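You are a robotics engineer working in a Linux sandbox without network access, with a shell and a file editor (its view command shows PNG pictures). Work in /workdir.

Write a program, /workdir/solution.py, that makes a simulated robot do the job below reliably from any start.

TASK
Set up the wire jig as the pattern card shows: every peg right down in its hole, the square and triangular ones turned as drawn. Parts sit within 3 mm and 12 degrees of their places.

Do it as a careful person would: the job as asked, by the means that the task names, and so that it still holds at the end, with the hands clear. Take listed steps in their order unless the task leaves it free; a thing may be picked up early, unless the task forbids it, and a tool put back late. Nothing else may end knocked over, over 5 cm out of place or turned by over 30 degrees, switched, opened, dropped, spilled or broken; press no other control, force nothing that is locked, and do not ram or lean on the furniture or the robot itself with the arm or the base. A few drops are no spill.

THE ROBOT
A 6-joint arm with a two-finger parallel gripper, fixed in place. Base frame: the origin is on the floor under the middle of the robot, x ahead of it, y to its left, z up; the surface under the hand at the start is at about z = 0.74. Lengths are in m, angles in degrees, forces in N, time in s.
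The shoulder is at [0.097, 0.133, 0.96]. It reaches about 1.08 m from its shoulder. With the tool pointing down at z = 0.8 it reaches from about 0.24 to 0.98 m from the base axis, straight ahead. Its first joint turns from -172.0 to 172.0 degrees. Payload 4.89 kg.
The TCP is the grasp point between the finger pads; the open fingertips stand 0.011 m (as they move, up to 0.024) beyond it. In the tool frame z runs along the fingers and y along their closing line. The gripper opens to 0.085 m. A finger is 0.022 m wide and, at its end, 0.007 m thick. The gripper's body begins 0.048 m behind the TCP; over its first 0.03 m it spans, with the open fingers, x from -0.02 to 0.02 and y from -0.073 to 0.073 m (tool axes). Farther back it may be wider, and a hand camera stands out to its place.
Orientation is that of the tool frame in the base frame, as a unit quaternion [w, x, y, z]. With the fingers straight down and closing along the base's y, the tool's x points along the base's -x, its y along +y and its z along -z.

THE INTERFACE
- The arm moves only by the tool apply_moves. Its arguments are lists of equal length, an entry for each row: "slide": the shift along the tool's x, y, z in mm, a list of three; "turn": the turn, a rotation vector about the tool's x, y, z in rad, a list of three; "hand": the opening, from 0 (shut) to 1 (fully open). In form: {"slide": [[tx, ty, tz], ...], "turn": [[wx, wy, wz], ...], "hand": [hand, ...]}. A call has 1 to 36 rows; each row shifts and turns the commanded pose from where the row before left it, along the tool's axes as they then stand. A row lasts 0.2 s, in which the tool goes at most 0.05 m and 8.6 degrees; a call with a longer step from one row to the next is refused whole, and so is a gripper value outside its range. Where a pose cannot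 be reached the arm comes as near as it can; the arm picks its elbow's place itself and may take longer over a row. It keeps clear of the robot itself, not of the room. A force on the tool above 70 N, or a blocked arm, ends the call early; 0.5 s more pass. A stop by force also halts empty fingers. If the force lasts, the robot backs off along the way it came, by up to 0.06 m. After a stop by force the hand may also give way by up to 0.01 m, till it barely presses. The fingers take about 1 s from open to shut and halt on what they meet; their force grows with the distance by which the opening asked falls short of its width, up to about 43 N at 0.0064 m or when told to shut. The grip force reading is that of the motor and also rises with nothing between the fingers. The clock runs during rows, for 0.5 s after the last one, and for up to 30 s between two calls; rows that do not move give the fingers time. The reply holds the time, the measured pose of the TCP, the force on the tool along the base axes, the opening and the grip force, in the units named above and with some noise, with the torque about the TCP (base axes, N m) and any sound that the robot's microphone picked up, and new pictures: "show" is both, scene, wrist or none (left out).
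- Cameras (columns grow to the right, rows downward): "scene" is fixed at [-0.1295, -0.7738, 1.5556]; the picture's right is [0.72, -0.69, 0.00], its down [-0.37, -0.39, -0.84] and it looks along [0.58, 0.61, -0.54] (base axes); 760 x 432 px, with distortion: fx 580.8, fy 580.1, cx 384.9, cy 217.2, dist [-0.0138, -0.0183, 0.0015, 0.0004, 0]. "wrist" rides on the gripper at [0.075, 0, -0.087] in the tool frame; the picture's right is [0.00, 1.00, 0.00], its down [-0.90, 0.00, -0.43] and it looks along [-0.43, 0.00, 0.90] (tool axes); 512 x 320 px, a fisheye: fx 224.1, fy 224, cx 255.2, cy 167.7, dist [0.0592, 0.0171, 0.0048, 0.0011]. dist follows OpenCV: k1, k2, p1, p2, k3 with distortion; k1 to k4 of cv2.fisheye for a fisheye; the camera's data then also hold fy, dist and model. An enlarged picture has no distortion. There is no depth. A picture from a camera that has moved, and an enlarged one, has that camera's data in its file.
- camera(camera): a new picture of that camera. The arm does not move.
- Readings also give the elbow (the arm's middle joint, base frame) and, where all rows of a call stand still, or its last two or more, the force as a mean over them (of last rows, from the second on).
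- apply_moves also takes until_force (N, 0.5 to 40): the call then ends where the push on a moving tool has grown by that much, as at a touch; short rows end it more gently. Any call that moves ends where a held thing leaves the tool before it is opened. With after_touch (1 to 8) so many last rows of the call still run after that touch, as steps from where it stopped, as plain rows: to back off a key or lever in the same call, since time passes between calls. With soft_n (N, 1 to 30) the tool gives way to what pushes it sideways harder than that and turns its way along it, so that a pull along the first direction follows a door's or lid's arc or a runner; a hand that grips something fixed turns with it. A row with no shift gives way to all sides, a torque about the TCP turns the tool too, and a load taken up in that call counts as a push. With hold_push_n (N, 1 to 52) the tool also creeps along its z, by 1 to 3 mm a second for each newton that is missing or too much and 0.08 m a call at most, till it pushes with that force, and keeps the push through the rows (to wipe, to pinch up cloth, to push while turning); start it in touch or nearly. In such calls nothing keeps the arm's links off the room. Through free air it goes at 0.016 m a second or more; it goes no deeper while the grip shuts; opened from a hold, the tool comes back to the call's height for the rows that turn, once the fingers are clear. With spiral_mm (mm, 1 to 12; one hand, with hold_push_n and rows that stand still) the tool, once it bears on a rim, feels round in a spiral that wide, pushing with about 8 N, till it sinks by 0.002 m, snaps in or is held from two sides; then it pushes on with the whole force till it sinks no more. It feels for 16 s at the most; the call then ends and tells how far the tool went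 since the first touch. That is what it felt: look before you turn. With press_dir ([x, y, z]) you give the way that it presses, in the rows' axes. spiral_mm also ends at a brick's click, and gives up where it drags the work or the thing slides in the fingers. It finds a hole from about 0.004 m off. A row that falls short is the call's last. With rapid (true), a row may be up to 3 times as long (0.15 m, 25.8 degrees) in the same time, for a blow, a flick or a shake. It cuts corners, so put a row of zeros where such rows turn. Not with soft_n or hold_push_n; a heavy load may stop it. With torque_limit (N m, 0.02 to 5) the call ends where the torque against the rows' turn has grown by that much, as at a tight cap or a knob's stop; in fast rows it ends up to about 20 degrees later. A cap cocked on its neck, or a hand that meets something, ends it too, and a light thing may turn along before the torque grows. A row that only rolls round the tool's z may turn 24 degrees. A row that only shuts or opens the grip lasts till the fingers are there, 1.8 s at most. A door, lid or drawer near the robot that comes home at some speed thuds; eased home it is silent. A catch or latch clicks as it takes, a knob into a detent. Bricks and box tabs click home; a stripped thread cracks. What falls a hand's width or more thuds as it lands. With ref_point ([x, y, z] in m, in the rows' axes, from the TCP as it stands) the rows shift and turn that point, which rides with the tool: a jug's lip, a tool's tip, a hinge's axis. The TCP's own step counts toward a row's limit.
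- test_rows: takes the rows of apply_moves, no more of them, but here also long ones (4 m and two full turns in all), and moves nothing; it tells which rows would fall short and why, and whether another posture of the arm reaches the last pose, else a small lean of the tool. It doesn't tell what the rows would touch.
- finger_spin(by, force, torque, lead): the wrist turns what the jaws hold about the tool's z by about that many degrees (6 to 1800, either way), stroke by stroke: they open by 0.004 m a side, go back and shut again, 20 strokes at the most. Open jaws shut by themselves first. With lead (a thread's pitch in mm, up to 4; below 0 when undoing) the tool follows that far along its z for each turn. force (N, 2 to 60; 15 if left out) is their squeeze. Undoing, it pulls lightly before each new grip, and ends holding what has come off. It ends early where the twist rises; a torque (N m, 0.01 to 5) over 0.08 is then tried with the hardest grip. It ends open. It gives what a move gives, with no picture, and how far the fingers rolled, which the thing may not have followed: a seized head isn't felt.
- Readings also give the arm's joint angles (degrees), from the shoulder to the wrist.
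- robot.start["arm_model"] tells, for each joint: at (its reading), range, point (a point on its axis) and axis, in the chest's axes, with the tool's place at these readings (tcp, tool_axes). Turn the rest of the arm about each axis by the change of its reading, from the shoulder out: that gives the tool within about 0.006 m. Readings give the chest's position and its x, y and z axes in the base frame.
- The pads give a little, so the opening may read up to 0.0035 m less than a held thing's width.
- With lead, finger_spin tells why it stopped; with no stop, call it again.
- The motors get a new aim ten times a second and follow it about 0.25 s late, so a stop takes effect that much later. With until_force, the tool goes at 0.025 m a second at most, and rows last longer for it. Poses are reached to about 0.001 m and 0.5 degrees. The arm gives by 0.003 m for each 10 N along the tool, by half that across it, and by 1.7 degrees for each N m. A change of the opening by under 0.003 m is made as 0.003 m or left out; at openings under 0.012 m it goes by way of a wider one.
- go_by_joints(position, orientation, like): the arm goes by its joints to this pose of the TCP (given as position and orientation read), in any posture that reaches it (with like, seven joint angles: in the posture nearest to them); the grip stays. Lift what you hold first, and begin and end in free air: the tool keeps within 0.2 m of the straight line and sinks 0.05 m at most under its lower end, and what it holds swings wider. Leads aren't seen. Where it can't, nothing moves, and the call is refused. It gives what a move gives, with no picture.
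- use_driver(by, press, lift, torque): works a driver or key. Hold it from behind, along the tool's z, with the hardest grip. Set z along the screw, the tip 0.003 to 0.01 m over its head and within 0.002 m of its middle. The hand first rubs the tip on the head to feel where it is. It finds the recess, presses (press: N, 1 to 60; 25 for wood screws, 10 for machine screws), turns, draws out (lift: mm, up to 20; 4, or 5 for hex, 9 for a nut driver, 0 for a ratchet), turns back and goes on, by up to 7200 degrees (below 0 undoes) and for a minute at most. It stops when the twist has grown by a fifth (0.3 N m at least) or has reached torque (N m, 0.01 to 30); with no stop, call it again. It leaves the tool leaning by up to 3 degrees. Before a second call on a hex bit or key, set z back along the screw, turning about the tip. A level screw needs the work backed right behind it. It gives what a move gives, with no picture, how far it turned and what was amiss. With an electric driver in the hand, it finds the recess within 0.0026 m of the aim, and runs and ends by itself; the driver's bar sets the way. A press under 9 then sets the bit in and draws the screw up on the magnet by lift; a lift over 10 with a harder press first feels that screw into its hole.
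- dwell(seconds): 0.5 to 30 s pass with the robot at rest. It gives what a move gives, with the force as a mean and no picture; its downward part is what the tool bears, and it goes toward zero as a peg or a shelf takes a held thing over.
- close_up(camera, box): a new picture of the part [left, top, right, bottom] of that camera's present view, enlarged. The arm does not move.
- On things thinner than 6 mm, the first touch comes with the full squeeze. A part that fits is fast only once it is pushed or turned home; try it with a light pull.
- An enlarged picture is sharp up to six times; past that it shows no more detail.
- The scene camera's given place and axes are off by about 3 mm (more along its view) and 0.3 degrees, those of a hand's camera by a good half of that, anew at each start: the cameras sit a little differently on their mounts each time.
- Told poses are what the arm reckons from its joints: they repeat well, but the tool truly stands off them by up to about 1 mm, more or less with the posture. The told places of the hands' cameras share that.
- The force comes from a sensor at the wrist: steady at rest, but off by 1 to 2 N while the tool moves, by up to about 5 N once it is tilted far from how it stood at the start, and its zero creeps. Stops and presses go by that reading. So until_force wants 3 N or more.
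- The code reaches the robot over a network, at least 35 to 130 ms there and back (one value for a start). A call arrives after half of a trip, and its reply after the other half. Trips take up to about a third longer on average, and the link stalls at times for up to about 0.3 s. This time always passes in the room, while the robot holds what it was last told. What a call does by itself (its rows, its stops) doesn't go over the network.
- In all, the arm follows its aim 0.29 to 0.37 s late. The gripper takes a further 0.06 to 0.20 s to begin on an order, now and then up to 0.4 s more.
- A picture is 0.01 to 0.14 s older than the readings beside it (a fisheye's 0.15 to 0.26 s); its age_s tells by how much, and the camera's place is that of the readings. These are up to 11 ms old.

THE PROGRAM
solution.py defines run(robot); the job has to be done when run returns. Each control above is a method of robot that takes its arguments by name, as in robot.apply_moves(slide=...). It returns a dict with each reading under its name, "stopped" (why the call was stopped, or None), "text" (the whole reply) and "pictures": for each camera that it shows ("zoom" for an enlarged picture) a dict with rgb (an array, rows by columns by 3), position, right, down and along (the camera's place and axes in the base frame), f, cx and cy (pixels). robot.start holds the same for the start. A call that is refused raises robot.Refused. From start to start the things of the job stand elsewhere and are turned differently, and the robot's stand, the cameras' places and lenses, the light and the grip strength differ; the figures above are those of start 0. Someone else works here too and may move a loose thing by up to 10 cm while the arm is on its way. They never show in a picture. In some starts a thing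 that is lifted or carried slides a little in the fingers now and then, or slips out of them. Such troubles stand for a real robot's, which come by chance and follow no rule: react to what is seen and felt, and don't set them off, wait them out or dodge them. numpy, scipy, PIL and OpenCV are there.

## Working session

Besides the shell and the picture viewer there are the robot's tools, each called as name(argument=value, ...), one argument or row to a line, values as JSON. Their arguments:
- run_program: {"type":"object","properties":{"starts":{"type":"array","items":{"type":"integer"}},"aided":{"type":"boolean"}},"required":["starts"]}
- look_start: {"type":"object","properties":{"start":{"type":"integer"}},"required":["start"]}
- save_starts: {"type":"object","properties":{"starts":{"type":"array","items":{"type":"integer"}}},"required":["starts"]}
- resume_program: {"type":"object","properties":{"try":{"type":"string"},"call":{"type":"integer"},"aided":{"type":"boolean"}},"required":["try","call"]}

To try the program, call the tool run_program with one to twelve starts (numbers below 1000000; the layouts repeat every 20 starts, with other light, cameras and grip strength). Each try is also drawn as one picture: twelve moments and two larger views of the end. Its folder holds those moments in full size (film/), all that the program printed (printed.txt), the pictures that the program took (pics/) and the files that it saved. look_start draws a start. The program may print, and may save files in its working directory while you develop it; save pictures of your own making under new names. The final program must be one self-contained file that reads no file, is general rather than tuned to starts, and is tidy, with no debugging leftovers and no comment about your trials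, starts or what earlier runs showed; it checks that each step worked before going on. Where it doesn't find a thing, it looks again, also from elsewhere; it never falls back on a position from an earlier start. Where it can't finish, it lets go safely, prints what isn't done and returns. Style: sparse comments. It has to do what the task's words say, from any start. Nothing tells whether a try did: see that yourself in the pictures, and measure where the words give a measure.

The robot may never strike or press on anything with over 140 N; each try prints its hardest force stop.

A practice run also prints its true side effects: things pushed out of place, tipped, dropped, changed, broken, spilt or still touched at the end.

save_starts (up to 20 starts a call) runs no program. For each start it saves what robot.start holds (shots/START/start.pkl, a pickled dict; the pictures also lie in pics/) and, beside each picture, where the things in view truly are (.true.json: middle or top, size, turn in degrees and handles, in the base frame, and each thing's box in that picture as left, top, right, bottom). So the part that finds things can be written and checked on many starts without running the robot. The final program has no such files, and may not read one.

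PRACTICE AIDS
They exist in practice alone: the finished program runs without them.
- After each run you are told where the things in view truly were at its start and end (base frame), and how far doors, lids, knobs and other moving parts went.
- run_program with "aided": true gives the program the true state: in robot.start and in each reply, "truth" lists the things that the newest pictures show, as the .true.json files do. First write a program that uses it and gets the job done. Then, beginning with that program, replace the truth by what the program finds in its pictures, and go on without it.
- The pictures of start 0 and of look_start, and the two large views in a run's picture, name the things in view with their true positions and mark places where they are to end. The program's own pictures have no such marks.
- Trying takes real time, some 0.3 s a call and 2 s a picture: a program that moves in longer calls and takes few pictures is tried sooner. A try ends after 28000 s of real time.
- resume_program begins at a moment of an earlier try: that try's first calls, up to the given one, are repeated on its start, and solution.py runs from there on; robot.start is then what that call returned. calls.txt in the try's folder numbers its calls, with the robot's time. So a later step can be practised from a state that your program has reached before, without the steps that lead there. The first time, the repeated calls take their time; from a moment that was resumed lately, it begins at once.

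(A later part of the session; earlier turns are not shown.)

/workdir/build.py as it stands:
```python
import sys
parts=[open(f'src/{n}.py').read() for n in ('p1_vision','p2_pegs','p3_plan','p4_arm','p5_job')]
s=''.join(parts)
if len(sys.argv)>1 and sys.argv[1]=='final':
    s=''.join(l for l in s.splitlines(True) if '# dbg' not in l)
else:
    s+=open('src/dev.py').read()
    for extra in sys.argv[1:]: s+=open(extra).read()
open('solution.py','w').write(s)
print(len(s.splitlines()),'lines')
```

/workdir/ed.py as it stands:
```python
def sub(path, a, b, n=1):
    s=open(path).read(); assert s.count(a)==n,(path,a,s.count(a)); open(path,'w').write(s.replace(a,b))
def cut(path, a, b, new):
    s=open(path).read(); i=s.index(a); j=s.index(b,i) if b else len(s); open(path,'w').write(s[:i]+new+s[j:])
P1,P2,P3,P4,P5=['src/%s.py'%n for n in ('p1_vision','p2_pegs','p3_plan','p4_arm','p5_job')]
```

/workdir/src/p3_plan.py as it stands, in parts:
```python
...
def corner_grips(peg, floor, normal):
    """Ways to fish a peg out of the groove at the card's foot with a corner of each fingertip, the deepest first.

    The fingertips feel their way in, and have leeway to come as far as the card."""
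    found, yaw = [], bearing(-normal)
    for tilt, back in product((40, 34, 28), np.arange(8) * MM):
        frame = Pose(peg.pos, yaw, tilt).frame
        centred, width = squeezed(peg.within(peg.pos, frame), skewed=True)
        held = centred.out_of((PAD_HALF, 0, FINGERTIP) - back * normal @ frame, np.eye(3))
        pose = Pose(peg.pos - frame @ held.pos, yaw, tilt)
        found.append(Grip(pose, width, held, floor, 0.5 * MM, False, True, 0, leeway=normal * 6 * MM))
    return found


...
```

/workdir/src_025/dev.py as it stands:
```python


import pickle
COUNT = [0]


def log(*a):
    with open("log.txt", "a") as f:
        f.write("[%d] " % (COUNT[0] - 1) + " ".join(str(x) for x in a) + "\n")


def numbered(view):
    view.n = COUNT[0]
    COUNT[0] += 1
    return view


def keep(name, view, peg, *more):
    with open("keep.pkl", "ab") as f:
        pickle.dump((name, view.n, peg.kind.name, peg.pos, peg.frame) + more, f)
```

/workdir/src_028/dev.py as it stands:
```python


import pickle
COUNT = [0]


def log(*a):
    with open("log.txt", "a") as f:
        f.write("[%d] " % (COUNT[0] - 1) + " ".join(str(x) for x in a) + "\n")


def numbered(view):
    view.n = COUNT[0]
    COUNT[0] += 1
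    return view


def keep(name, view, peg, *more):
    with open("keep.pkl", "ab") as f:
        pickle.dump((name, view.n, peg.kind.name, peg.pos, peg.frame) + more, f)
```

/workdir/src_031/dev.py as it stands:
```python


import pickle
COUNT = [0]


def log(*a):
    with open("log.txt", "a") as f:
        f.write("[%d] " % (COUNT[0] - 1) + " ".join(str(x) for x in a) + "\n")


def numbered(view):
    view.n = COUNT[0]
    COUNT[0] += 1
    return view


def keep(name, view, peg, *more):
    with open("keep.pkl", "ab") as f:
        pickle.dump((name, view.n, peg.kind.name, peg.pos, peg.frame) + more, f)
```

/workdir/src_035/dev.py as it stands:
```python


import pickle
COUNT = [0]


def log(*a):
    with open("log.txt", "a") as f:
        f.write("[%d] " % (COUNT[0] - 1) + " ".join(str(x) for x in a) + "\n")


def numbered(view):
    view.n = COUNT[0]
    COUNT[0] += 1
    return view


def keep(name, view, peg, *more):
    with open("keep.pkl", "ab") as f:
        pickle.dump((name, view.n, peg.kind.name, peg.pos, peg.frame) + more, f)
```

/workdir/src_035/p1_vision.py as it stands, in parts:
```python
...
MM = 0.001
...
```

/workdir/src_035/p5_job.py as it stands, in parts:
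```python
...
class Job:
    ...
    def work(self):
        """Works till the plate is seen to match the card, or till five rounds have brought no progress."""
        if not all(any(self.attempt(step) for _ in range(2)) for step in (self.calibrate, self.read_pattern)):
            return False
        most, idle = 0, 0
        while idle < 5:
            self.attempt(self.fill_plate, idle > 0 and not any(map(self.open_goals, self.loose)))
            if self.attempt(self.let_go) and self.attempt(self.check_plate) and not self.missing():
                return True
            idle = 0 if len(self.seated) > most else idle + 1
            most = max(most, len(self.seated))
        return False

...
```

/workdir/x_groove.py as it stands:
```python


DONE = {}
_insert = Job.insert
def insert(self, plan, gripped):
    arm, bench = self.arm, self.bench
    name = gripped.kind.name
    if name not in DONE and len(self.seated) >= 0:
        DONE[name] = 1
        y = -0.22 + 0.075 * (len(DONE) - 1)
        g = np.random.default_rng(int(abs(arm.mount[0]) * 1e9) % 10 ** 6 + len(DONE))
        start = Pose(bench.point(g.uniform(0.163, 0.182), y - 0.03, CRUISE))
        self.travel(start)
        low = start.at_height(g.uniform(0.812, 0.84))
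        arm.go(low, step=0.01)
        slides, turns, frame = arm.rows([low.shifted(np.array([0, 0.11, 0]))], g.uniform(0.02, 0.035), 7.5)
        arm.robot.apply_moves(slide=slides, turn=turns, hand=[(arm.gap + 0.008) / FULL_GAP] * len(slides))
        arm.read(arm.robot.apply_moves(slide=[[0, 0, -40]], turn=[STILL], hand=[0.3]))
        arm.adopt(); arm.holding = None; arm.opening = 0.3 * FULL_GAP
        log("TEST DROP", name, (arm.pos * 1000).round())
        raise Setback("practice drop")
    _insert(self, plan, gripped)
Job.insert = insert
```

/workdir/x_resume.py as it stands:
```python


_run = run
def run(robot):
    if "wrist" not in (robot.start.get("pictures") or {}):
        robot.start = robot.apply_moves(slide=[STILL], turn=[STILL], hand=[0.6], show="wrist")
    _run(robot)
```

```bash
cd /workdir; awk '/peg small/,0' runs/037_start91/log.txt | grep -E -B3 "floor felt|grip gap|plan|SETBACK" | grep -v -E "seated|contrast|^--" | cut -c1-170 | head -150
```

```text
[37]    apply 15 {} [ 793.4 -114.6  848. ] 0.0508 [-0.4, -0.5, -0.4] None
[38] peg small round [ 793.3 -108.8  745.2] lean 90.0 pin -90 face -114.9 agree 0.93
[38]   plan grip yaw -0 tilt 40 place yaw 0 tilt 0 None gap 41.5 
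[38]    apply 1 {} [ 782.5 -113.4  847.8] 0.042 [-0.5, -0.3, -0.3] None
[38]    apply 15 {'until_force': 5} [ 781.9 -112.6  776.2] 0.042 [-0.5, 0.1, 0.2] None
[38]    apply 5 {'until_force': 5} [ 782.  -113.   772.7] 0.042 [0.4, 0.0, 1.0] stopped in row 5: the force on the tool changed by as much a
[38]   floor felt at 0.4
[38]    apply 1 {} [ 781.9 -113.   772.9] 0.042 [0.2, 0.1, 0.6] None
[38]    apply 1 {} [ 781.7 -113.   773.3] 0.0 [-0.6, 0.3, -0.1] None
[38]   grip gap 0.0 of 29.5 [ 8.8  4.7 28.3]
[38]    apply 1 {} [ 781.8 -113.   773.4] 0.042 [-0.5, 0.1, -0.1] None
[38] SETBACK the fingers did not close on the peg
[46]    apply 15 {} [ 794.2 -118.6  848.1] 0.042 [-0.3, -0.6, -0.3] None
[47] peg small round [ 794.7 -111.6  745.8] lean 90.1 pin -92 face -109.5 agree 0.84
[47]   no plan
[49]    apply 15 {} [ 793.8 -104.7  847.9] 0.042 [0.2, 0.4, -0.7] None
[50] peg small round [ 794.9 -111.7  745.3] lean 90.0 pin -90 face -96.3 agree 0.95
[50]   plan grip yaw -0 tilt 40 place yaw 0 tilt 0 None gap 41.5 
[50]    apply 1 {} [ 783.9 -115.9  848.1] 0.042 [-0.3, 0.3, -0.4] None
[50]    apply 14 {'until_force': 5} [ 784.  -115.7  778.4] 0.042 [0.1, 0.2, -0.1] None
[50]    apply 5 {'until_force': 5} [ 784.1 -116.   771.4] 0.042 [0.0, 0.1, 1.7] None
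[50]   floor felt at -2.7
[50]    apply 1 {} [ 784.  -115.9  771.3] 0.042 [0.4, -0.1, 1.0] None
[50]    apply 1 {} [ 783.4 -115.9  772.1] 0.0 [-0.5, -0.2, 0.7] stopped in row 1: the held thing left the tool; the commande
[50]   grip gap 0.0 of 29.5 [ 8.4  4.7 30. ]
[50]    apply 1 {} [ 783.3 -116.   772.5] 0.042 [-0.2, -0.3, -0.1] None
[50] SETBACK the fingers did not close on the peg
[58]    apply 14 {} [796.5 -99.5 848.7] 0.042 [0.2, -0.2, -0.6] None
[59] peg small round [ 797.4 -105.4  745.3] lean 90.0 pin -88 face -102.5 agree 0.96
[59]   no plan
[61]    apply 15 {} [796.4 -99.8 848.1] 0.042 [-0.1, -0.4, -0.6] None
[62] peg small round [ 797.9 -106.1  743.9] lean 90.0 pin -88 face -73.3 agree 0.88
[62]   plan grip yaw -0 tilt 40 place yaw 0 tilt 0 None gap 41.7 
[62]    apply 1 {} [ 784.5 -111.9  848.5] 0.042 [-0.2, 0.0, 0.0] None
[62]    apply 14 {'until_force': 5} [ 784.7 -112.1  779.1] 0.042 [0.0, 0.3, 0.0] None
[62]    apply 5 {'until_force': 5} [ 784.2 -111.2  771.2] 0.042 [0.0, -0.1, 0.6] None
[62]   floor felt at -2.9
[62]    apply 1 {} [ 784.2 -111.2  772.1] 0.042 [-0.2, 0.4, -0.2] None
[62]    apply 1 {} [ 784.2 -111.2  772.3] 0.0 [0.0, -0.1, 0.2] None
[62]   grip gap 0.0 of 29.7 [ 8.8  4.6 31.1]
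[62]    apply 1 {} [ 784.1 -111.4  771.6] 0.0416 [0.1, 0.4, 0.0] None
[62] SETBACK the fingers did not close on the peg
[70]    apply 15 {} [ 797.  -106.3  847.8] 0.0416 [0.5, 0.3, -0.6] None
[71] peg small round [ 798.3 -113.5  745.7] lean 90.1 pin -89 face -80.4 agree 0.94
[71]   no plan
[73]    apply 15 {} [ 797.7 -107.5  848.2] 0.0416 [1.0, 0.0, -1.1] None
[74] peg small round [ 798.4 -113.6  744.8] lean 90.1 pin -89 face -90.1 agree 0.89
[74]   plan grip yaw -0 tilt 40 place yaw 0 tilt 0 None gap 41.6 
[74]    apply 1 {} [ 785.3 -117.9  848. ] 0.0416 [-0.4, 0.0, -0.1] None
[74]    apply 14 {'until_force': 5} [ 785.4 -117.9  779.1] 0.0416 [0.1, 0.2, 0.4] None
[74]    apply 5 {'until_force': 5} [ 784.4 -118.1  771.3] 0.0416 [0.5, 0.3, 0.5] None
[74]   floor felt at -3.3
[74]    apply 1 {} [ 784.4 -118.1  771.2] 0.0416 [0.6, 0.4, 0.2] None
[74]    apply 1 {} [ 784.3 -118.1  771.6] 0.0 [0.1, 0.0, 1.1] None
[74]   grip gap 0.0 of 29.6 [ 8.1  4.7 31. ]
[74]    apply 1 {} [ 784.3 -118.1  771.5] 0.0416 [0.2, 0.2, 0.0] None
[74] SETBACK the fingers did not close on the peg
[82]    apply 15 {} [ 798.1 -128.   847.8] 0.0416 [0.3, -0.7, 0.2] None
[83] peg small round [ 799.2 -120.4  746.1] lean 90.1 pin -90 face -78.8 agree 0.80
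[83]   no plan
[85]    apply 15 {} [ 797.6 -127.6  847.9] 0.0416 [0.0, -0.5, -0.2] None
[86] peg small round [ 798.9 -120.3  745.3] lean 90.1 pin -91 face -75.9 agree 0.92
[86]   plan grip yaw -0 tilt 40 place yaw 0 tilt 0 None gap 41.6 
[86]    apply 1 {} [ 784.7 -125.1  847.6] 0.0416 [0.4, 0.2, 0.1] None
[86]    apply 14 {'until_force': 5} [ 784.8 -125.3  778.1] 0.0416 [0.0, -0.2, 0.0] None
[86]    apply 5 {'until_force': 5} [ 784.8 -125.3  771.3] 0.0416 [0.2, -0.1, 0.8] None
[86]   floor felt at -3.3
[86]    apply 1 {} [ 784.8 -125.3  771.2] 0.0416 [0.3, 0.1, 0.6] None
[86]    apply 1 {} [ 784.7 -125.3  771.5] 0.0 [-0.5, 0.1, 1.3] None
[86]   grip gap 0.0 of 29.6 [ 7.9  4.7 31.2]
[86]    apply 1 {} [ 785.1 -125.5  770.7] 0.042 [0.5, 0.0, 0.3] None
[86] SETBACK the fingers did not close on the peg
[94]    apply 15 {} [ 798.4 -132.4  847.3] 0.042 [-0.1, -0.6, 0.2] None
[95] peg small round [ 800.  -124.9  744.5] lean 90.0 pin -91 face -94.8 agree 0.96
[95]   no plan
[97]    apply 15 {} [ 798.4 -131.9  846.9] 0.042 [0.4, -0.5, -0.2] None
[98] peg small round [ 799.8 -125.   745.4] lean 90.0 pin -91 face -92.8 agree 0.94
[98]   plan grip yaw -0 tilt 40 place yaw 0 tilt 0 None gap 41.6 
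[98]    apply 1 {} [ 786.2 -129.8  847.5] 0.042 [0.2, -0.4, -0.2] None
[98]    apply 14 {'until_force': 5} [ 786.  -129.9  777.7] 0.042 [-0.1, -0.2, 0.4] None
[98]    apply 5 {'until_force': 5} [ 786.1 -129.9  770.7] 0.042 [0.3, -0.4, 0.2] None
[98]   floor felt at -3.9
[98]    apply 1 {} [ 786.  -130.1  769.4] 0.042 [0.1, -0.5, 0.2] None
[98]    apply 1 {} [ 785.9 -130.1  769.5] 0.0196 [-0.1, -0.6, 0.1] None
[98]   grip gap 19.6 of 29.6 [ 7.3  4.7 30.1]
[98]    apply 16 {} [511.1 -51.7 847. ] 0.0196 [0.6, -0.6, -0.2] None
[98]    apply 8 {'until_force': 5} [511.1 -51.1 807.9] 0.0 [0.6, -0.6, 0.0] stopped in row 8: the held thing left the tool; the commande
[98]    apply 1 {} [511.  -50.8 807.6] 0.0 [0.4, -0.5, 0.1] None
[98] SETBACK the peg has left the fingers
```

```bash
cd /workdir; python3 - <<'E'
from ed import *
sub(P3,'leeway=normal * 6 * MM','leeway=normal * 12 * MM')
sub(P3,'product((40, 34, 28), np.arange(8) * MM)','product((40, 34, 28), (0, 2 * MM, 4 * MM))')
sub(P5,'while idle < 5:','while idle < 7:')
sub(P5,'till five rounds','till seven rounds')
E
python3 build.py x_resume.py
```

```text
1407 lines
```

resume_program(
  try="036_start91",
  call=767,
)

```text
start 91: the program ran to its end; ended at 1345 s after 135 calls; force stops 0; side effects: none; picture: runs/038_start91/film.png
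truly, at the start (base frame, m): large round peg middle [0.625, -0.26, 0.769], turned -90.0 degrees; medium round peg middle [0.625, 0.13, 0.769], turned -90.0 degrees; medium round peg middle [0.775, -0.232, 0.767], turned -149.0 degrees; medium round peg middle [0.57, 0.23, 0.769], turned -90.0 degrees; square peg middle [0.57, 0.13, 0.769], turned -45.0 degrees; square peg middle [0.662, -0.387, 0.767], turned -176.0 degrees; triangular peg middle [0.622, 0.179, 0.769], turned -60.0 degrees; small round peg middle [0.604, -0.174, 0.767], turned -90.0 degrees; small round peg middle [0.68, 0.13, 0.769], turned -90.0 degrees; small round peg middle [0.57, -0.26, 0.769], turned -90.0 degrees; small round peg middle [0.57, 0.18, 0.769], turned -90.0 degrees; small round peg middle [0.68, -0.26, 0.769], turned -90.0 degrees; small round peg middle [0.625, 0.23, 0.769], turned -90.0 degrees; steel peg plate middle [0.625, -0.04, 0.76], turned -90.0 degrees; grey project board middle [0.625, -0.04, 0.752], turned -90.0 degrees
truly, at the end (base frame, m): large round peg middle [0.625, -0.039, 0.773], turned -90.0 degrees; medium round peg middle [0.607, -0.093, 0.773], turned -59.0 degrees; medium round peg middle [0.679, -0.04, 0.773], turned -148.0 degrees; medium round peg middle [0.607, 0.014, 0.773], turned -90.0 degrees; square peg middle [0.661, -0.003, 0.773], turned -180.0 degrees; square peg middle [0.661, -0.076, 0.773], turned -85.0 degrees; triangular peg middle [0.568, -0.04, 0.773], turned -95.0 degrees; small round peg middle [0.643, -0.111, 0.773], turned 0.0 degrees; small round peg middle [0.571, -0.076, 0.773], turned -21.0 degrees; small round peg middle [0.571, -0.003, 0.773], turned -11.0 degrees; small round peg middle [0.679, 0.032, 0.773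], turned -65.0 degrees; small round peg middle [0.679, -0.112, 0.773], turned 11.0 degrees; small round peg middle [0.643, 0.032, 0.773], turned -90.0 degrees; steel peg plate middle [0.625, -0.04, 0.76], turned -90.0 degrees; grey project board middle [0.625, -0.04, 0.752], turned -90.0 degrees; pattern card middle [0.898, -0.039, 0.873], turned -90.0 degrees
All 13 pegs are in their holes.
```

```bash
cd /workdir; python3 build.py x_groove.py
```

```text
1423 lines
```

run_program(
  starts=[81,83,84,85,90],
)

```text
start 81: the program ran to its end; ended at 2656 s after 1186 calls; force stops 1, the hardest at 70 N; side effects: none; picture: runs/039_start81/film.png
truly, at the start (base frame, m): large round peg middle [0.625, -0.26, 0.769], turned -90.0 degrees; medium round peg middle [0.625, 0.13, 0.769], turned -90.0 degrees; medium round peg middle [0.68, -0.21, 0.769], turned -90.0 degrees; medium round peg middle [0.57, 0.23, 0.769], turned -90.0 degrees; square peg middle [0.579, 0.086, 0.767], turned 41.0 degrees; square peg middle [0.641, -0.38, 0.767], turned 7.0 degrees; triangular peg middle [0.622, 0.178, 0.769], turned -60.0 degrees; small round peg middle [0.57, -0.21, 0.769], turned -90.0 degrees; small round peg middle [0.68, 0.13, 0.769], turned -90.0 degrees; small round peg middle [0.57, -0.26, 0.769], turned -90.0 degrees; small round peg middle [0.57, 0.18, 0.769], turned -90.0 degrees; small round peg middle [0.68, -0.26, 0.769], turned -90.0 degrees; small round peg middle [0.625, 0.23, 0.769], turned -90.0 degrees; steel peg plate middle [0.625, -0.04, 0.76], turned -90.0 degrees; grey project board middle [0.625, -0.04, 0.752], turned -90.0 degrees
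truly, at the end (base frame, m): large round peg middle [0.625, -0.04, 0.773], turned -11.0 degrees; medium round peg middle [0.607, 0.014, 0.773], turned -59.0 degrees; medium round peg middle [0.679, -0.04, 0.773], turned -90.0 degrees; medium round peg middle [0.607, -0.094, 0.773], turned 146.0 degrees; square peg middle [0.661, -0.004, 0.773], turned 0.0 degrees; square peg middle [0.661, -0.076, 0.773], turned 0.0 degrees; triangular peg middle [0.73, 0.34, 0.762], turned -90.0 degrees; small round peg middle [0.57, -0.21, 0.769], turned -90.0 degrees; small round peg middle [0.68, 0.13, 0.769], turned -90.0 degrees; small round peg middle [0.57, -0.26, 0.769], turned -90.0 degrees; small round peg middle [0.57, 0.18, 0.769], turned -90.0 degrees; small round peg middle [0.68, -0.26, 0.769], turned -90.0 degrees; small round peg middle [0.625, 0.23, 0.769], turned -90.0 degrees; steel peg plate middle [0.625, -0.04, 0.76], turned -90.0 degrees; grey project board middle [0.625, -0.04, 0.752], turned -90.0 degrees; pattern card middle [0.9, -0.019, 0.873], turned -89.0 degrees
Setback: practice drop
Setback: practice drop
Setback: practice drop
Setback: practice drop
Setback: the peg has slipped in the fingers
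Setback: the peg has left the fingers
Setback: the triangular peg could not be seated
Setback: the triangular peg could not be seated
Setback: the triangular peg could not be seated
Setback: the triangular peg could not be seated
Setback: the triangular peg could not be seated
Setback: the triangular peg could not be seated
Not done: no peg in E1, I7, A7, I5, A5, G1, C1

start 83: the program ran to its end; ended at 3343 s after 1550 calls; force stops 0; side effects: none; picture: runs/039_start83/film.png
truly, at the start (base frame, m): large round peg middle [0.675, -0.31, 0.769], turned -90.0 degrees; medium round peg middle [0.675, 0.08, 0.769], turned -90.0 degrees; medium round peg middle [0.73, -0.26, 0.769], turned -90.0 degrees; medium round peg middle [0.62, 0.18, 0.769], turned -90.0 degrees; square peg middle [0.62, 0.08, 0.769], turned -45.0 degrees; square peg middle [0.666, -0.417, 0.767], turned 158.0 degrees; triangular peg middle [0.672, 0.129, 0.769], turned -60.0 degrees; small round peg middle [0.62, -0.26, 0.769], turned -90.0 degrees; small round peg middle [0.73, 0.08, 0.769], turned -90.0 degrees; small round peg middle [0.62, -0.31, 0.769], turned -90.0 degrees; small round peg middle [0.62, 0.13, 0.769], turned -90.0 degrees; small round peg middle [0.73, -0.31, 0.769], turned -90.0 degrees; small round peg middle [0.675, 0.18, 0.769], turned -90.0 degrees
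truly, at the end (base frame, m): large round peg middle [0.675, -0.09, 0.773], turned -173.0 degrees; medium round peg middle [0.657, -0.036, 0.773], turned -60.0 degrees; medium round peg middle [0.729, -0.09, 0.773], turned -90.0 degrees; medium round peg middle [0.657, -0.144, 0.773], turned 11.0 degrees; square peg middle [0.711, -0.054, 0.773], turned -90.0 degrees; triangular peg middle [0.623, -0.087, 0.773], turned 149.0 degrees; small round peg middle [0.729, -0.162, 0.773], turned -90.0 degrees; small round peg middle [0.729, -0.018, 0.773], turned -90.0 degrees; small round peg middle [0.693, -0.162, 0.773], turned -90.0 degrees; small round peg middle [0.693, -0.018, 0.773], turned -90.0 degrees; small round peg middle [0.621, -0.054, 0.773], turned -90.0 degrees; small round peg middle [0.621, -0.126, 0.773], turned -98.0 degrees; steel peg plate middle [0.675, -0.09, 0.76], turned -90.0 degrees; grey project board middle [0.675, -0.09, 0.752], turned -90.0 degrees; pattern card middle [0.948, -0.089, 0.873], turned -90.0 degrees
Setback: practice drop
Setback: practice drop
Setback: practice drop
Setback: practice drop
Setback: the triangular peg could not be seated
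Setback: the triangular peg could not be seated
Setback: the triangular peg could not be seated
Setback: the triangular peg could not be seated
Setback: the triangular peg could not be seated
Setback: the triangular peg could not be seated
Setback: the peg has left the fingers
Setback: the peg has left the fingers
Not done: no peg in G6

start 84: the program ran to its end; ended at 1220 s after 792 calls; force stops 0; side effects: none; picture: runs/039_start84/film.png
truly, at the start (base frame, m): large round peg middle [0.625, -0.26, 0.769], turned -90.0 degrees; medium round peg middle [0.625, 0.13, 0.769], turned -90.0 degrees; medium round peg middle [0.765, -0.154, 0.767], turned 57.0 degrees; medium round peg middle [0.57, 0.23, 0.769], turned -90.0 degrees; square peg middle [0.57, 0.13, 0.769], turned -45.0 degrees; square peg middle [0.625, -0.31, 0.769], turned -45.0 degrees; triangular peg middle [0.622, 0.179, 0.769], turned -60.0 degrees; small round peg middle [0.57, -0.21, 0.769], turned -90.0 degrees; small round peg middle [0.68, 0.13, 0.769], turned -90.0 degrees; small round peg middle [0.57, -0.26, 0.769], turned -90.0 degrees; small round peg middle [0.57, 0.18, 0.769], turned -90.0 degrees; small round peg middle [0.68, -0.26, 0.769], turned -90.0 degrees; small round peg middle [0.625, 0.23, 0.769], turned -90.0 degrees
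truly, at the end (base frame, m): large round peg middle [0.625, -0.04, 0.773], turned 30.0 degrees; medium round peg middle [0.679, -0.04, 0.773], turned -60.0 degrees; medium round peg middle [0.607, 0.014, 0.773], turned -90.0 degrees; square peg middle [0.661, -0.004, 0.773], turned -91.0 degrees; square peg middle [0.661, -0.076, 0.773], turned -1.0 degrees; triangular peg middle [0.573, -0.043, 0.773], turned 32.0 degrees; small round peg middle [0.571, -0.075, 0.773], turned -90.0 degrees; small round peg middle [0.679, 0.032, 0.773], turned -90.0 degrees; small round peg middle [0.643, -0.112, 0.773], turned -90.0 degrees; small round peg middle [0.643, 0.033, 0.773], turned -90.0 degrees; small round peg middle [0.679, -0.111, 0.773], turned -90.0 degrees; small round peg middle [0.571, -0.004, 0.773], turned -33.0 degrees; steel peg plate middle [0.625, -0.04, 0.76], turned -90.0 degrees; grey project board middle [0.625, -0.04, 0.752], turned -90.0 degrees; pattern card middle [0.904, -0.039, 0.873], turned -90.0 degrees
Setback: practice drop
Setback: practice drop
Setback: practice drop
Setback: practice drop
Setback: the peg has left the fingers
Setback: practice drop
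Setback: the fingers did not close on the peg
Not done: no peg in H3

start 85: the program ran to its end; ended at 942 s after 631 calls; force stops 0; side effects: none; picture: runs/039_start85/film.png
truly, at the start (base frame, m): large round peg middle [0.625, -0.26, 0.769], turned -90.0 degrees; medium round peg middle [0.625, 0.13, 0.769], turned -90.0 degrees; medium round peg middle [0.753, -0.217, 0.767], turned -134.0 degrees; medium round peg middle [0.57, 0.23, 0.769], turned -90.0 degrees; square peg middle [0.57, 0.13, 0.769], turned -45.0 degrees; square peg middle [0.625, -0.31, 0.769], turned -45.0 degrees; triangular peg middle [0.622, 0.178, 0.769], turned -60.0 degrees; small round peg middle [0.596, -0.179, 0.767], turned 75.0 degrees; small round peg middle [0.68, 0.13, 0.769], turned -90.0 degrees; small round peg middle [0.57, -0.26, 0.769], turned -90.0 degrees; small round peg middle [0.57, 0.18, 0.769], turned -90.0 degrees; small round peg middle [0.68, -0.26, 0.769], turned -90.0 degrees; small round peg middle [0.625, 0.23, 0.769], turned -90.0 degrees
truly, at the end (base frame, m): large round peg middle [0.625, -0.04, 0.773], turned -125.0 degrees; medium round peg middle [0.679, -0.04, 0.773], turned -60.0 degrees; medium round peg middle [0.607, -0.094, 0.773], turned -60.0 degrees; medium round peg middle [0.607, 0.014, 0.773], turned -90.0 degrees; square peg middle [0.661, -0.004, 0.773], turned -90.0 degrees; square peg middle [0.661, -0.076, 0.773], turned -4.0 degrees; triangular peg middle [0.573, -0.037, 0.773], turned 150.0 degrees; small round peg middle [0.571, -0.076, 0.773], turned 107.0 degrees; small round peg middle [0.571, -0.004, 0.773], turned -120.0 degrees; small round peg middle [0.643, -0.112, 0.773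], turned -90.0 degrees; small round peg middle [0.679, 0.032, 0.773], turned -90.0 degrees; small round peg middle [0.679, -0.112, 0.773], turned -90.0 degrees; small round peg middle [0.643, 0.032, 0.773], turned -90.0 degrees; steel peg plate middle [0.625, -0.04, 0.76], turned -90.0 degrees; grey project board middle [0.625, -0.04, 0.752], turned -90.0 degrees; pattern card middle [0.897, -0.04, 0.873], turned -90.0 degrees
Setback: practice drop
Setback: practice drop
Setback: practice drop
Setback: practice drop
Setback: practice drop
All 13 pegs are in their holes.

start 90: the program ran to its end; ended at 1124 s after 710 calls; force stops 0; side effects: none; picture: runs/039_start90/film.png
truly, at the start (base frame, m): large round peg middle [0.625, -0.26, 0.769], turned -90.0 degrees; medium round peg middle [0.625, 0.13, 0.769], turned -90.0 degrees; medium round peg middle [0.737, -0.199, 0.767], turned -3.0 degrees; medium round peg middle [0.57, 0.23, 0.769], turned -90.0 degrees; square peg middle [0.57, 0.13, 0.769], turned -45.0 degrees; square peg middle [0.621, -0.355, 0.767], turned 124.0 degrees; triangular peg middle [0.622, 0.178, 0.769], turned -60.0 degrees; small round peg middle [0.57, -0.21, 0.769], turned -90.0 degrees; small round peg middle [0.68, 0.13, 0.769], turned -90.0 degrees; small round peg middle [0.57, -0.26, 0.769], turned -90.0 degrees; small round peg middle [0.57, 0.18, 0.769], turned -90.0 degrees; small round peg middle [0.68, -0.26, 0.769], turned -90.0 degrees; small round peg middle [0.625, 0.23, 0.769], turned -90.0 degrees
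truly, at the end (base frame, m): large round peg middle [0.625, -0.04, 0.773], turned -150.0 degrees; medium round peg middle [0.679, -0.04, 0.773], turned -59.0 degrees; medium round peg middle [0.607, 0.014, 0.773], turned -89.0 degrees; square peg middle [0.661, -0.004, 0.773], turned -89.0 degrees; square peg middle [0.661, -0.076, 0.773], turned -180.0 degrees; triangular peg middle [0.799, -0.035, 0.759], turned 71.0 degrees; small round peg middle [0.571, -0.076, 0.773], turned -90.0 degrees; small round peg middle [0.679, 0.032, 0.773], turned -90.0 degrees; small round peg middle [0.643, -0.112, 0.773], turned -90.0 degrees; small round peg middle [0.643, 0.032, 0.773], turned -90.0 degrees; small round peg middle [0.679, -0.112, 0.773], turned -90.0 degrees; small round peg middle [0.791, -0.019, 0.754], turned -29.0 degrees; steel peg plate middle [0.625, -0.04, 0.76], turned -90.0 degrees; grey project board middle [0.625, -0.04, 0.752], turned -90.0 degrees; pattern card middle [0.902, -0.025, 0.873], turned -90.0 degrees
Setback: practice drop
Setback: the peg has left the fingers
Setback: practice drop
Setback: practice drop
Setback: practice drop
Setback: the peg has left the fingers
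Setback: practice drop
Not done: no peg in H3, E1, C1
```

```bash
cd /workdir; grep -E "DROP|SETBACK|peg tri|  plan|grip gap|no plan|70 N|over 70|blocked" runs/039_start81/log.txt | awk '/DROP tri/,0' | cut -c1-150 | head -70; grep -n "stopped" runs/039_start81/log.txt | grep -v "changed by as much" | cut -c1-200
```

```text
[72] TEST DROP triangular [791.  47. 854.]
[72] SETBACK practice drop
[80] peg triangular [795.2 -31.1 751.4] lean 94.5 pin -95 face -179.0 agree 0.96
[80]   plan grip yaw 1 tilt 40 place yaw 0 tilt 0 None gap 42.5 
[80]   grip gap 30.1 of 30.5 [ 9.6  4.  25.5]
[83] peg triangular [511.1 -49.  757.6] lean 90.1 pin -95 face -108.6 agree 0.89
[83]   plan grip yaw 0 tilt 0 place yaw 0 tilt 0 None gap 38.3 PUSH
[86] peg triangular [512.3 -21.3 757.3] lean 90.0 pin -100 face 165.8 agree 0.90
[86]   plan grip yaw 0 tilt 0 place yaw 0 tilt 0 None gap 38.8 PUSH
[88] peg triangular [516.5   5.2 758.3] lean 90.0 pin -114 face 164.8 agree 0.87
[88]   plan grip yaw 0 tilt 0 place yaw 0 tilt 0 None gap 38.9 PUSH
[90] peg triangular [524.2  27.3 757.4] lean 90.0 pin -145 face -177.9 agree 0.93
[90]   plan grip yaw -15 tilt 0 place yaw 0 tilt 0 None gap 41.0 
[90]   grip gap 12.9 of 29.0 [-3.1  0.3 19.8]
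[90] SETBACK the peg has slipped in the fingers
[90] SETBACK the peg has left the fingers
[96] peg triangular [520.2  27.8 758.2] lean 89.9 pin 165 face -3.6 agree 0.93
[96]   plan grip yaw 45 tilt 0 place yaw 0 tilt 0 None gap 42.6 
[96]   grip gap 4.9 of 30.6 [-14.7  -1.7  19.1]
[99] peg triangular [516.9 -46.8 757.8] lean 90.0 pin -179 face 56.6 agree 0.92
[99]   plan grip yaw 60 tilt 0 place yaw 0 tilt 0 None gap 37.9 
[99]   grip gap 4.9 of 30.4 [-13.4  -1.4  19.1]
[102] peg triangular [513.2 -47.  758. ] lean 90.0 pin -177 face 146.6 agree 0.91
[102]   plan grip yaw 0 tilt 0 place yaw 0 tilt 0 None gap 30.4 PUSH
[105] peg triangular [515.5  59.6 757. ] lean 90.0 pin -179 face 120.2 agree 0.92
[105]   plan grip yaw 0 tilt 0 place yaw 0 tilt 0 None gap 29.7 PUSH
[108] peg triangular [515.   85.7 757.3] lean 89.9 pin -180 face 26.3 agree 0.93
[108]   plan grip yaw -90 tilt 0 place yaw -90 tilt 0 None gap 37.6 PUSH
[111] peg triangular [539.3  85.9 757.8] lean 90.0 pin -180 face -35.8 agree 0.92
[111]   plan grip yaw -90 tilt 0 place yaw -90 tilt 0 None gap 37.5 PUSH
[114] peg triangular [563.3  86.  757.4] lean 90.0 pin -180 face -91.4 agree 0.93
[114]   plan grip yaw -90 tilt 0 place yaw -90 tilt 0 None gap 37.5 PUSH
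[114] SETBACK the triangular peg could not be seated
[123] peg triangular [586.8  87.2 757.1] lean 89.9 pin -179 face -46.8 agree 0.93
[123]   plan grip yaw -90 tilt 0 place yaw -90 tilt 0 None gap 37.6 PUSH
[126] peg triangular [611.8  86.6 757.7] lean 89.9 pin -179 face -19.0 agree 0.92
[126]   plan grip yaw -90 tilt 0 place yaw -90 tilt 0 None gap 37.6 PUSH
[129] peg triangular [636.5  86.7 757.2] lean 90.0 pin -179 face 67.5 agree 0.93
[129]   plan grip yaw -90 tilt 0 place yaw -90 tilt 0 None gap 37.6 PUSH
[132] peg triangular [660.9  86.1 758.2] lean 89.9 pin -180 face -15.3 agree 0.92
[132]   plan grip yaw -90 tilt 0 place yaw -90 tilt 0 None gap 37.5 PUSH
[135] peg triangular [685.   86.6 758.1] lean 89.9 pin 180 face -22.9 agree 0.92
[135]   plan grip yaw -90 tilt 0 place yaw -90 tilt 0 None gap 37.6 PUSH
[138] peg triangular [709.8  87.4 757.9] lean 90.0 pin 180 face -48.0 agree 0.92
[138]   plan grip yaw -90 tilt 0 place yaw -90 tilt 0 None gap 37.6 PUSH
[141] peg triangular [734.4  88.  757.5] lean 89.9 pin -180 face -22.2 agree 0.92
[141]   plan grip yaw -90 tilt 0 place yaw -90 tilt 0 None gap 37.5 PUSH
[141] SETBACK the triangular peg could not be seated
[150] peg triangular [759.3  88.7 757.4] lean 90.0 pin -180 face -84.7 agree 0.92
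[150]   plan grip yaw 0 tilt 0 place yaw 0 tilt 0 None gap 29.5 PUSH
[153] peg triangular [759.3 114.8 756.7] lean 90.0 pin -180 face 40.3 agree 0.93
[153]   plan grip yaw 0 tilt 0 place yaw 0 tilt 0 None gap 29.5 PUSH
[156] peg triangular [759.1 140.5 758.3] lean 90.0 pin -180 face -60.4 agree 0.92
[156]   plan grip yaw 0 tilt 0 place yaw 0 tilt 0 None gap 29.5 PUSH
[159] peg triangular [759.8 166.1 758. ] lean 90.0 pin -180 face 95.5 agree 0.90
[159]   plan grip yaw 0 tilt 0 place yaw 0 tilt 0 None gap 29.5 PUSH
[162] peg triangular [759.3 191.2 757.6] lean 90.0 pin -180 face 24.7 agree 0.92
[162]   plan grip yaw 0 tilt 0 place yaw 0 tilt 0 None gap 29.5 PUSH
[165] peg triangular [758.9 215.8 757.9] lean 89.9 pin -179 face 22.2 agree 0.92
[165]   plan grip yaw 0 tilt 0 place yaw 0 tilt 0 None gap 29.6 PUSH
[168] peg triangular [759.2 238.  758.1] lean 89.9 pin -180 face 26.4 agree 0.92
[168]   plan grip yaw 0 tilt 0 place yaw 0 tilt 0 None gap 29.6 PUSH
[168] SETBACK the triangular peg could not be seated
[177] peg triangular [760.4 263.7 757.1] lean 90.0 pin 180 face -58.9 agree 0.92
[177]   plan grip yaw 0 tilt 0 place yaw 0 tilt 0 None gap 29.6 PUSH
[180] peg triangular [760.7 290.  757.7] lean 89.9 pin -180 face -28.9 agree 0.91
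[180]   plan grip yaw 0 tilt 0 place yaw 0 tilt 0 None gap 29.5 PUSH
[183] peg triangular [760.7 315.9 757.7] lean 90.0 pin -179 face -30.5 agree 0.90
[183]   plan grip yaw 0 tilt 0 place yaw 0 tilt 0 None gap 29.7 PUSH
[186] peg triangular [761.7 341.8 756.4] lean 90.1 pin -179 face -163.7 agree 0.84
98:[26]    apply 2 {'hold_push_n': 10, 'spiral_mm': 4, 'press_dir': [0.0010730053240645921, 0.0026155753616397604, 0.9999960037045661]} [661.1  -3.4 795.3] 0.0161 [0.6, -0.1, 0.5] stopped in row 2: it
180:[42]    apply 2 {'hold_push_n': 10, 'spiral_mm': 4, 'press_dir': [-0.7704473398023675, -0.003855808374127412, 0.6374919837403743]} [628.9 -52.9 794.4] 0.0259 [-0.2, 0.3, -0.4] stopped in row 2: it
468:[90]    apply 5 {} [520.9  27.9 791.6] 0.0021 [-2.3, 0.7, 14.4] stopped in row 3: the force on the tool passed its limit at 
471:[90]    apply 4 {} [521.3  27.4 829.1] 0.0 [0.7, -1.0, -0.5] stopped in row 4: the held thing left the tool; the commande
```

```bash
cd /workdir; grep -E "DROP|SETBACK|peg tri|  plan|grip gap|no plan" runs/039_start83/log.txt | awk '/DROP tri/,0' | cut -c1-150 | head -50
```

```text
[61] TEST DROP triangular [853.  -8. 879.]
[61] SETBACK practice drop
[70] peg triangular [846.4 -99.6 753. ] lean 90.0 pin 90 face -154.3 agree 0.49
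[70]   plan grip yaw 0 tilt 40 place yaw 0 tilt 0 None gap 41.6 
[70]   grip gap 20.1 of 29.6 [10.2 -4.7 24.5]
[73] peg triangular [ 554.1 -102.2  758.4] lean 90.1 pin -94 face -150.0 agree 0.88
[73]   plan grip yaw -0 tilt 0 place yaw -0 tilt 0 None gap 38.1 PUSH
[76] peg triangular [553.5 -80.2 758.9] lean 90.0 pin -91 face 8.7 agree 0.91
[76]   plan grip yaw -0 tilt 0 place yaw -0 tilt 0 None gap 37.6 PUSH
[79] peg triangular [553.9 -57.8 758.6] lean 90.0 pin -91 face 3.8 agree 0.91
[79]   plan grip yaw -0 tilt 0 place yaw -0 tilt 0 None gap 37.6 PUSH
[82] peg triangular [553.5 -33.3 758.5] lean 90.0 pin -90 face 170.1 agree 0.92
[82]   plan grip yaw -0 tilt 0 place yaw -0 tilt 0 None gap 37.6 PUSH
[85] peg triangular [553.4  -9.9 758.4] lean 90.0 pin -90 face 44.8 agree 0.91
[85]   plan grip yaw -0 tilt 0 place yaw -0 tilt 0 None gap 37.5 PUSH
[88] peg triangular [553.6  13.7 758.7] lean 89.9 pin -90 face 51.1 agree 0.93
[88]   plan grip yaw -0 tilt 0 place yaw -0 tilt 0 None gap 37.6 PUSH
[88] SETBACK the triangular peg could not be seated
[97] peg triangular [553.8  38.2 758. ] lean 90.0 pin -90 face 10.9 agree 0.94
[97]   plan grip yaw 90 tilt 0 place yaw 90 tilt 0 None gap 29.5 PUSH
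[100] peg triangular [579.3  37.8 758.6] lean 90.0 pin -90 face 9.8 agree 0.94
[100]   plan grip yaw -0 tilt 0 place yaw -0 tilt 0 None gap 37.5 PUSH
[103] peg triangular [579.1  61.7 759.2] lean 90.0 pin -90 face 115.4 agree 0.89
[103]   plan grip yaw -0 tilt 0 place yaw -0 tilt 0 None gap 37.6 PUSH
[106] peg triangular [578.8  85.6 758.6] lean 90.0 pin -90 face 138.8 agree 0.82
[106]   plan grip yaw -0 tilt 0 place yaw -0 tilt 0 None gap 37.6 PUSH
[109] peg triangular [579.2 109.  758.1] lean 89.9 pin -90 face 37.3 agree 0.85
[109]   plan grip yaw -0 tilt 0 place yaw -0 tilt 0 None gap 37.5 PUSH
[112] peg triangular [578.8 132.4 758.2] lean 90.0 pin -91 face 40.6 agree 0.83
[112]   plan grip yaw -0 tilt 0 place yaw -0 tilt 0 None gap 37.6 PUSH
[115] peg triangular [579.  156.6 758.7] lean 90.0 pin -91 face 96.4 agree 0.86
[115]   plan grip yaw -0 tilt 0 place yaw -0 tilt 0 None gap 37.6 PUSH
[115] SETBACK the triangular peg could not be seated
[124] peg triangular [578.7 180.8 758.9] lean 89.9 pin -90 face 121.7 agree 0.90
[124]   plan grip yaw -0 tilt 0 place yaw -0 tilt 0 None gap 37.5 PUSH
[127] peg triangular [579.2 204.4 758.6] lean 89.9 pin -91 face 26.5 agree 0.95
[127]   plan grip yaw -0 tilt 0 place yaw -0 tilt 0 None gap 37.6 PUSH
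[130] peg triangular [578.8 228.2 758.9] lean 89.9 pin -90 face 37.0 agree 0.94
[130]   plan grip yaw -0 tilt 0 place yaw -0 tilt 0 None gap 37.5 PUSH
[133] peg triangular [578.8 251.8 758.4] lean 89.9 pin -90 face 58.5 agree 0.95
[133]   plan grip yaw 90 tilt 0 place yaw 90 tilt 0 None gap 29.5 PUSH
[136] peg triangular [602.2 251.5 758.5] lean 90.0 pin -90 face 8.5 agree 0.96
[136]   plan grip yaw 90 tilt 0 place yaw 90 tilt 0 None gap 29.6 PUSH
[139] peg triangular [625.5 250.8 758.9] lean 90.0 pin -90 face 28.2 agree 0.95
[139]   plan grip yaw 90 tilt 0 place yaw 90 tilt 0 None gap 29.6 PUSH
[142] peg triangular [648.8 250.4 758.9] lean 89.9 pin -90 face 31.6 agree 0.94
[142]   plan grip yaw -0 tilt 0 place yaw -0 tilt 0 None gap 37.5 PUSH
[142] SETBACK the triangular peg could not be seated
[151] peg triangular [648.8 273.6 758.8] lean 90.0 pin -90 face 25.2 agree 0.95
[151]   plan grip yaw 90 tilt 0 place yaw 90 tilt 0 None gap 29.5 PUSH
```

```bash
cd /workdir; sed -n 452,474p runs/039_start81/log.txt | cut -c1-260; grep -n "force on the tool passed" runs/*/log.txt | cut -c1-60
```

```text
[88]    apply 5 {} [516.7  33.7 849.4] 0.0388 [0.7, -0.3, -0.4] None
[88]    apply 4 {} [535.6 -43.8 850.2] 0.0388 [0.9, -0.2, -0.5] None
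[89]    apply 4 {} [536.1  36.2 849.3] 0.0388 [0.7, -0.7, 0.4] None
[90]   pin contrast 0.90 facing 0.45
[90] peg triangular [524.2  27.3 757.4] lean 90.0 pin -145 face -177.9 agree 0.93
[90]   plan grip yaw -15 tilt 0 place yaw 0 tilt 0 None gap 41.0 
[90]    apply 2 {} [520.7  28.3 849.8] 0.0416 [1.4, -1.1, 0.0] None
[90]    apply 1 {} [521.   28.2 849.2] 0.0416 [0.6, -0.8, 0.2] None
[90]    apply 1 {} [519.4  28.1 849.1] 0.0416 [0.8, -1.0, 0.3] None
[90]    apply 1 {} [521.1  28.1 849.2] 0.0416 [0.2, -1.3, -0.2] None
[90]    apply 14 {'until_force': 5} [520.7  27.7 782.4] 0.0416 [0.0, -0.7, 0.2] None
[90]    apply 6 {'until_force': 5} [520.9  27.5 774.4] 0.0416 [0.2, -0.5, 1.1] None
[90]   floor felt at -1.6
[90]    apply 1 {} [520.9  27.7 776. ] 0.0416 [0.1, -0.6, 0.4] None
[90]    apply 1 {} [521.4  27.6 782.3] 0.0129 [-1.5, 0.4, 16.4] None
[90]   grip gap 12.9 of 29.0 [-3.1  0.3 19.8]
[90]    apply 5 {} [520.9  27.9 791.6] 0.0021 [-2.3, 0.7, 14.4] stopped in row 3: the force on the tool passed its limit at 
[90]    apply 1 {} [521.1  27.8 791.6] 0.0021 [-1.9, 0.7, 14.4] None
[90] SETBACK the peg has slipped in the fingers
[90]    apply 4 {} [521.3  27.4 829.1] 0.0 [0.7, -1.0, -0.5] stopped in row 4: the held thing left the tool; the commande
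[90]    apply 1 {} [521.3  27.4 829.2] 0.0 [0.5, -1.1, -0.5] None
[90] SETBACK the peg has left the fingers
[90]    apply 2 {} [521.1  27.5 848. ] 0.0 [0.3, -0.4, -0.6] None
runs/039_start81/log.txt:468:[90]    apply 5 {} [520.9  27.9
```

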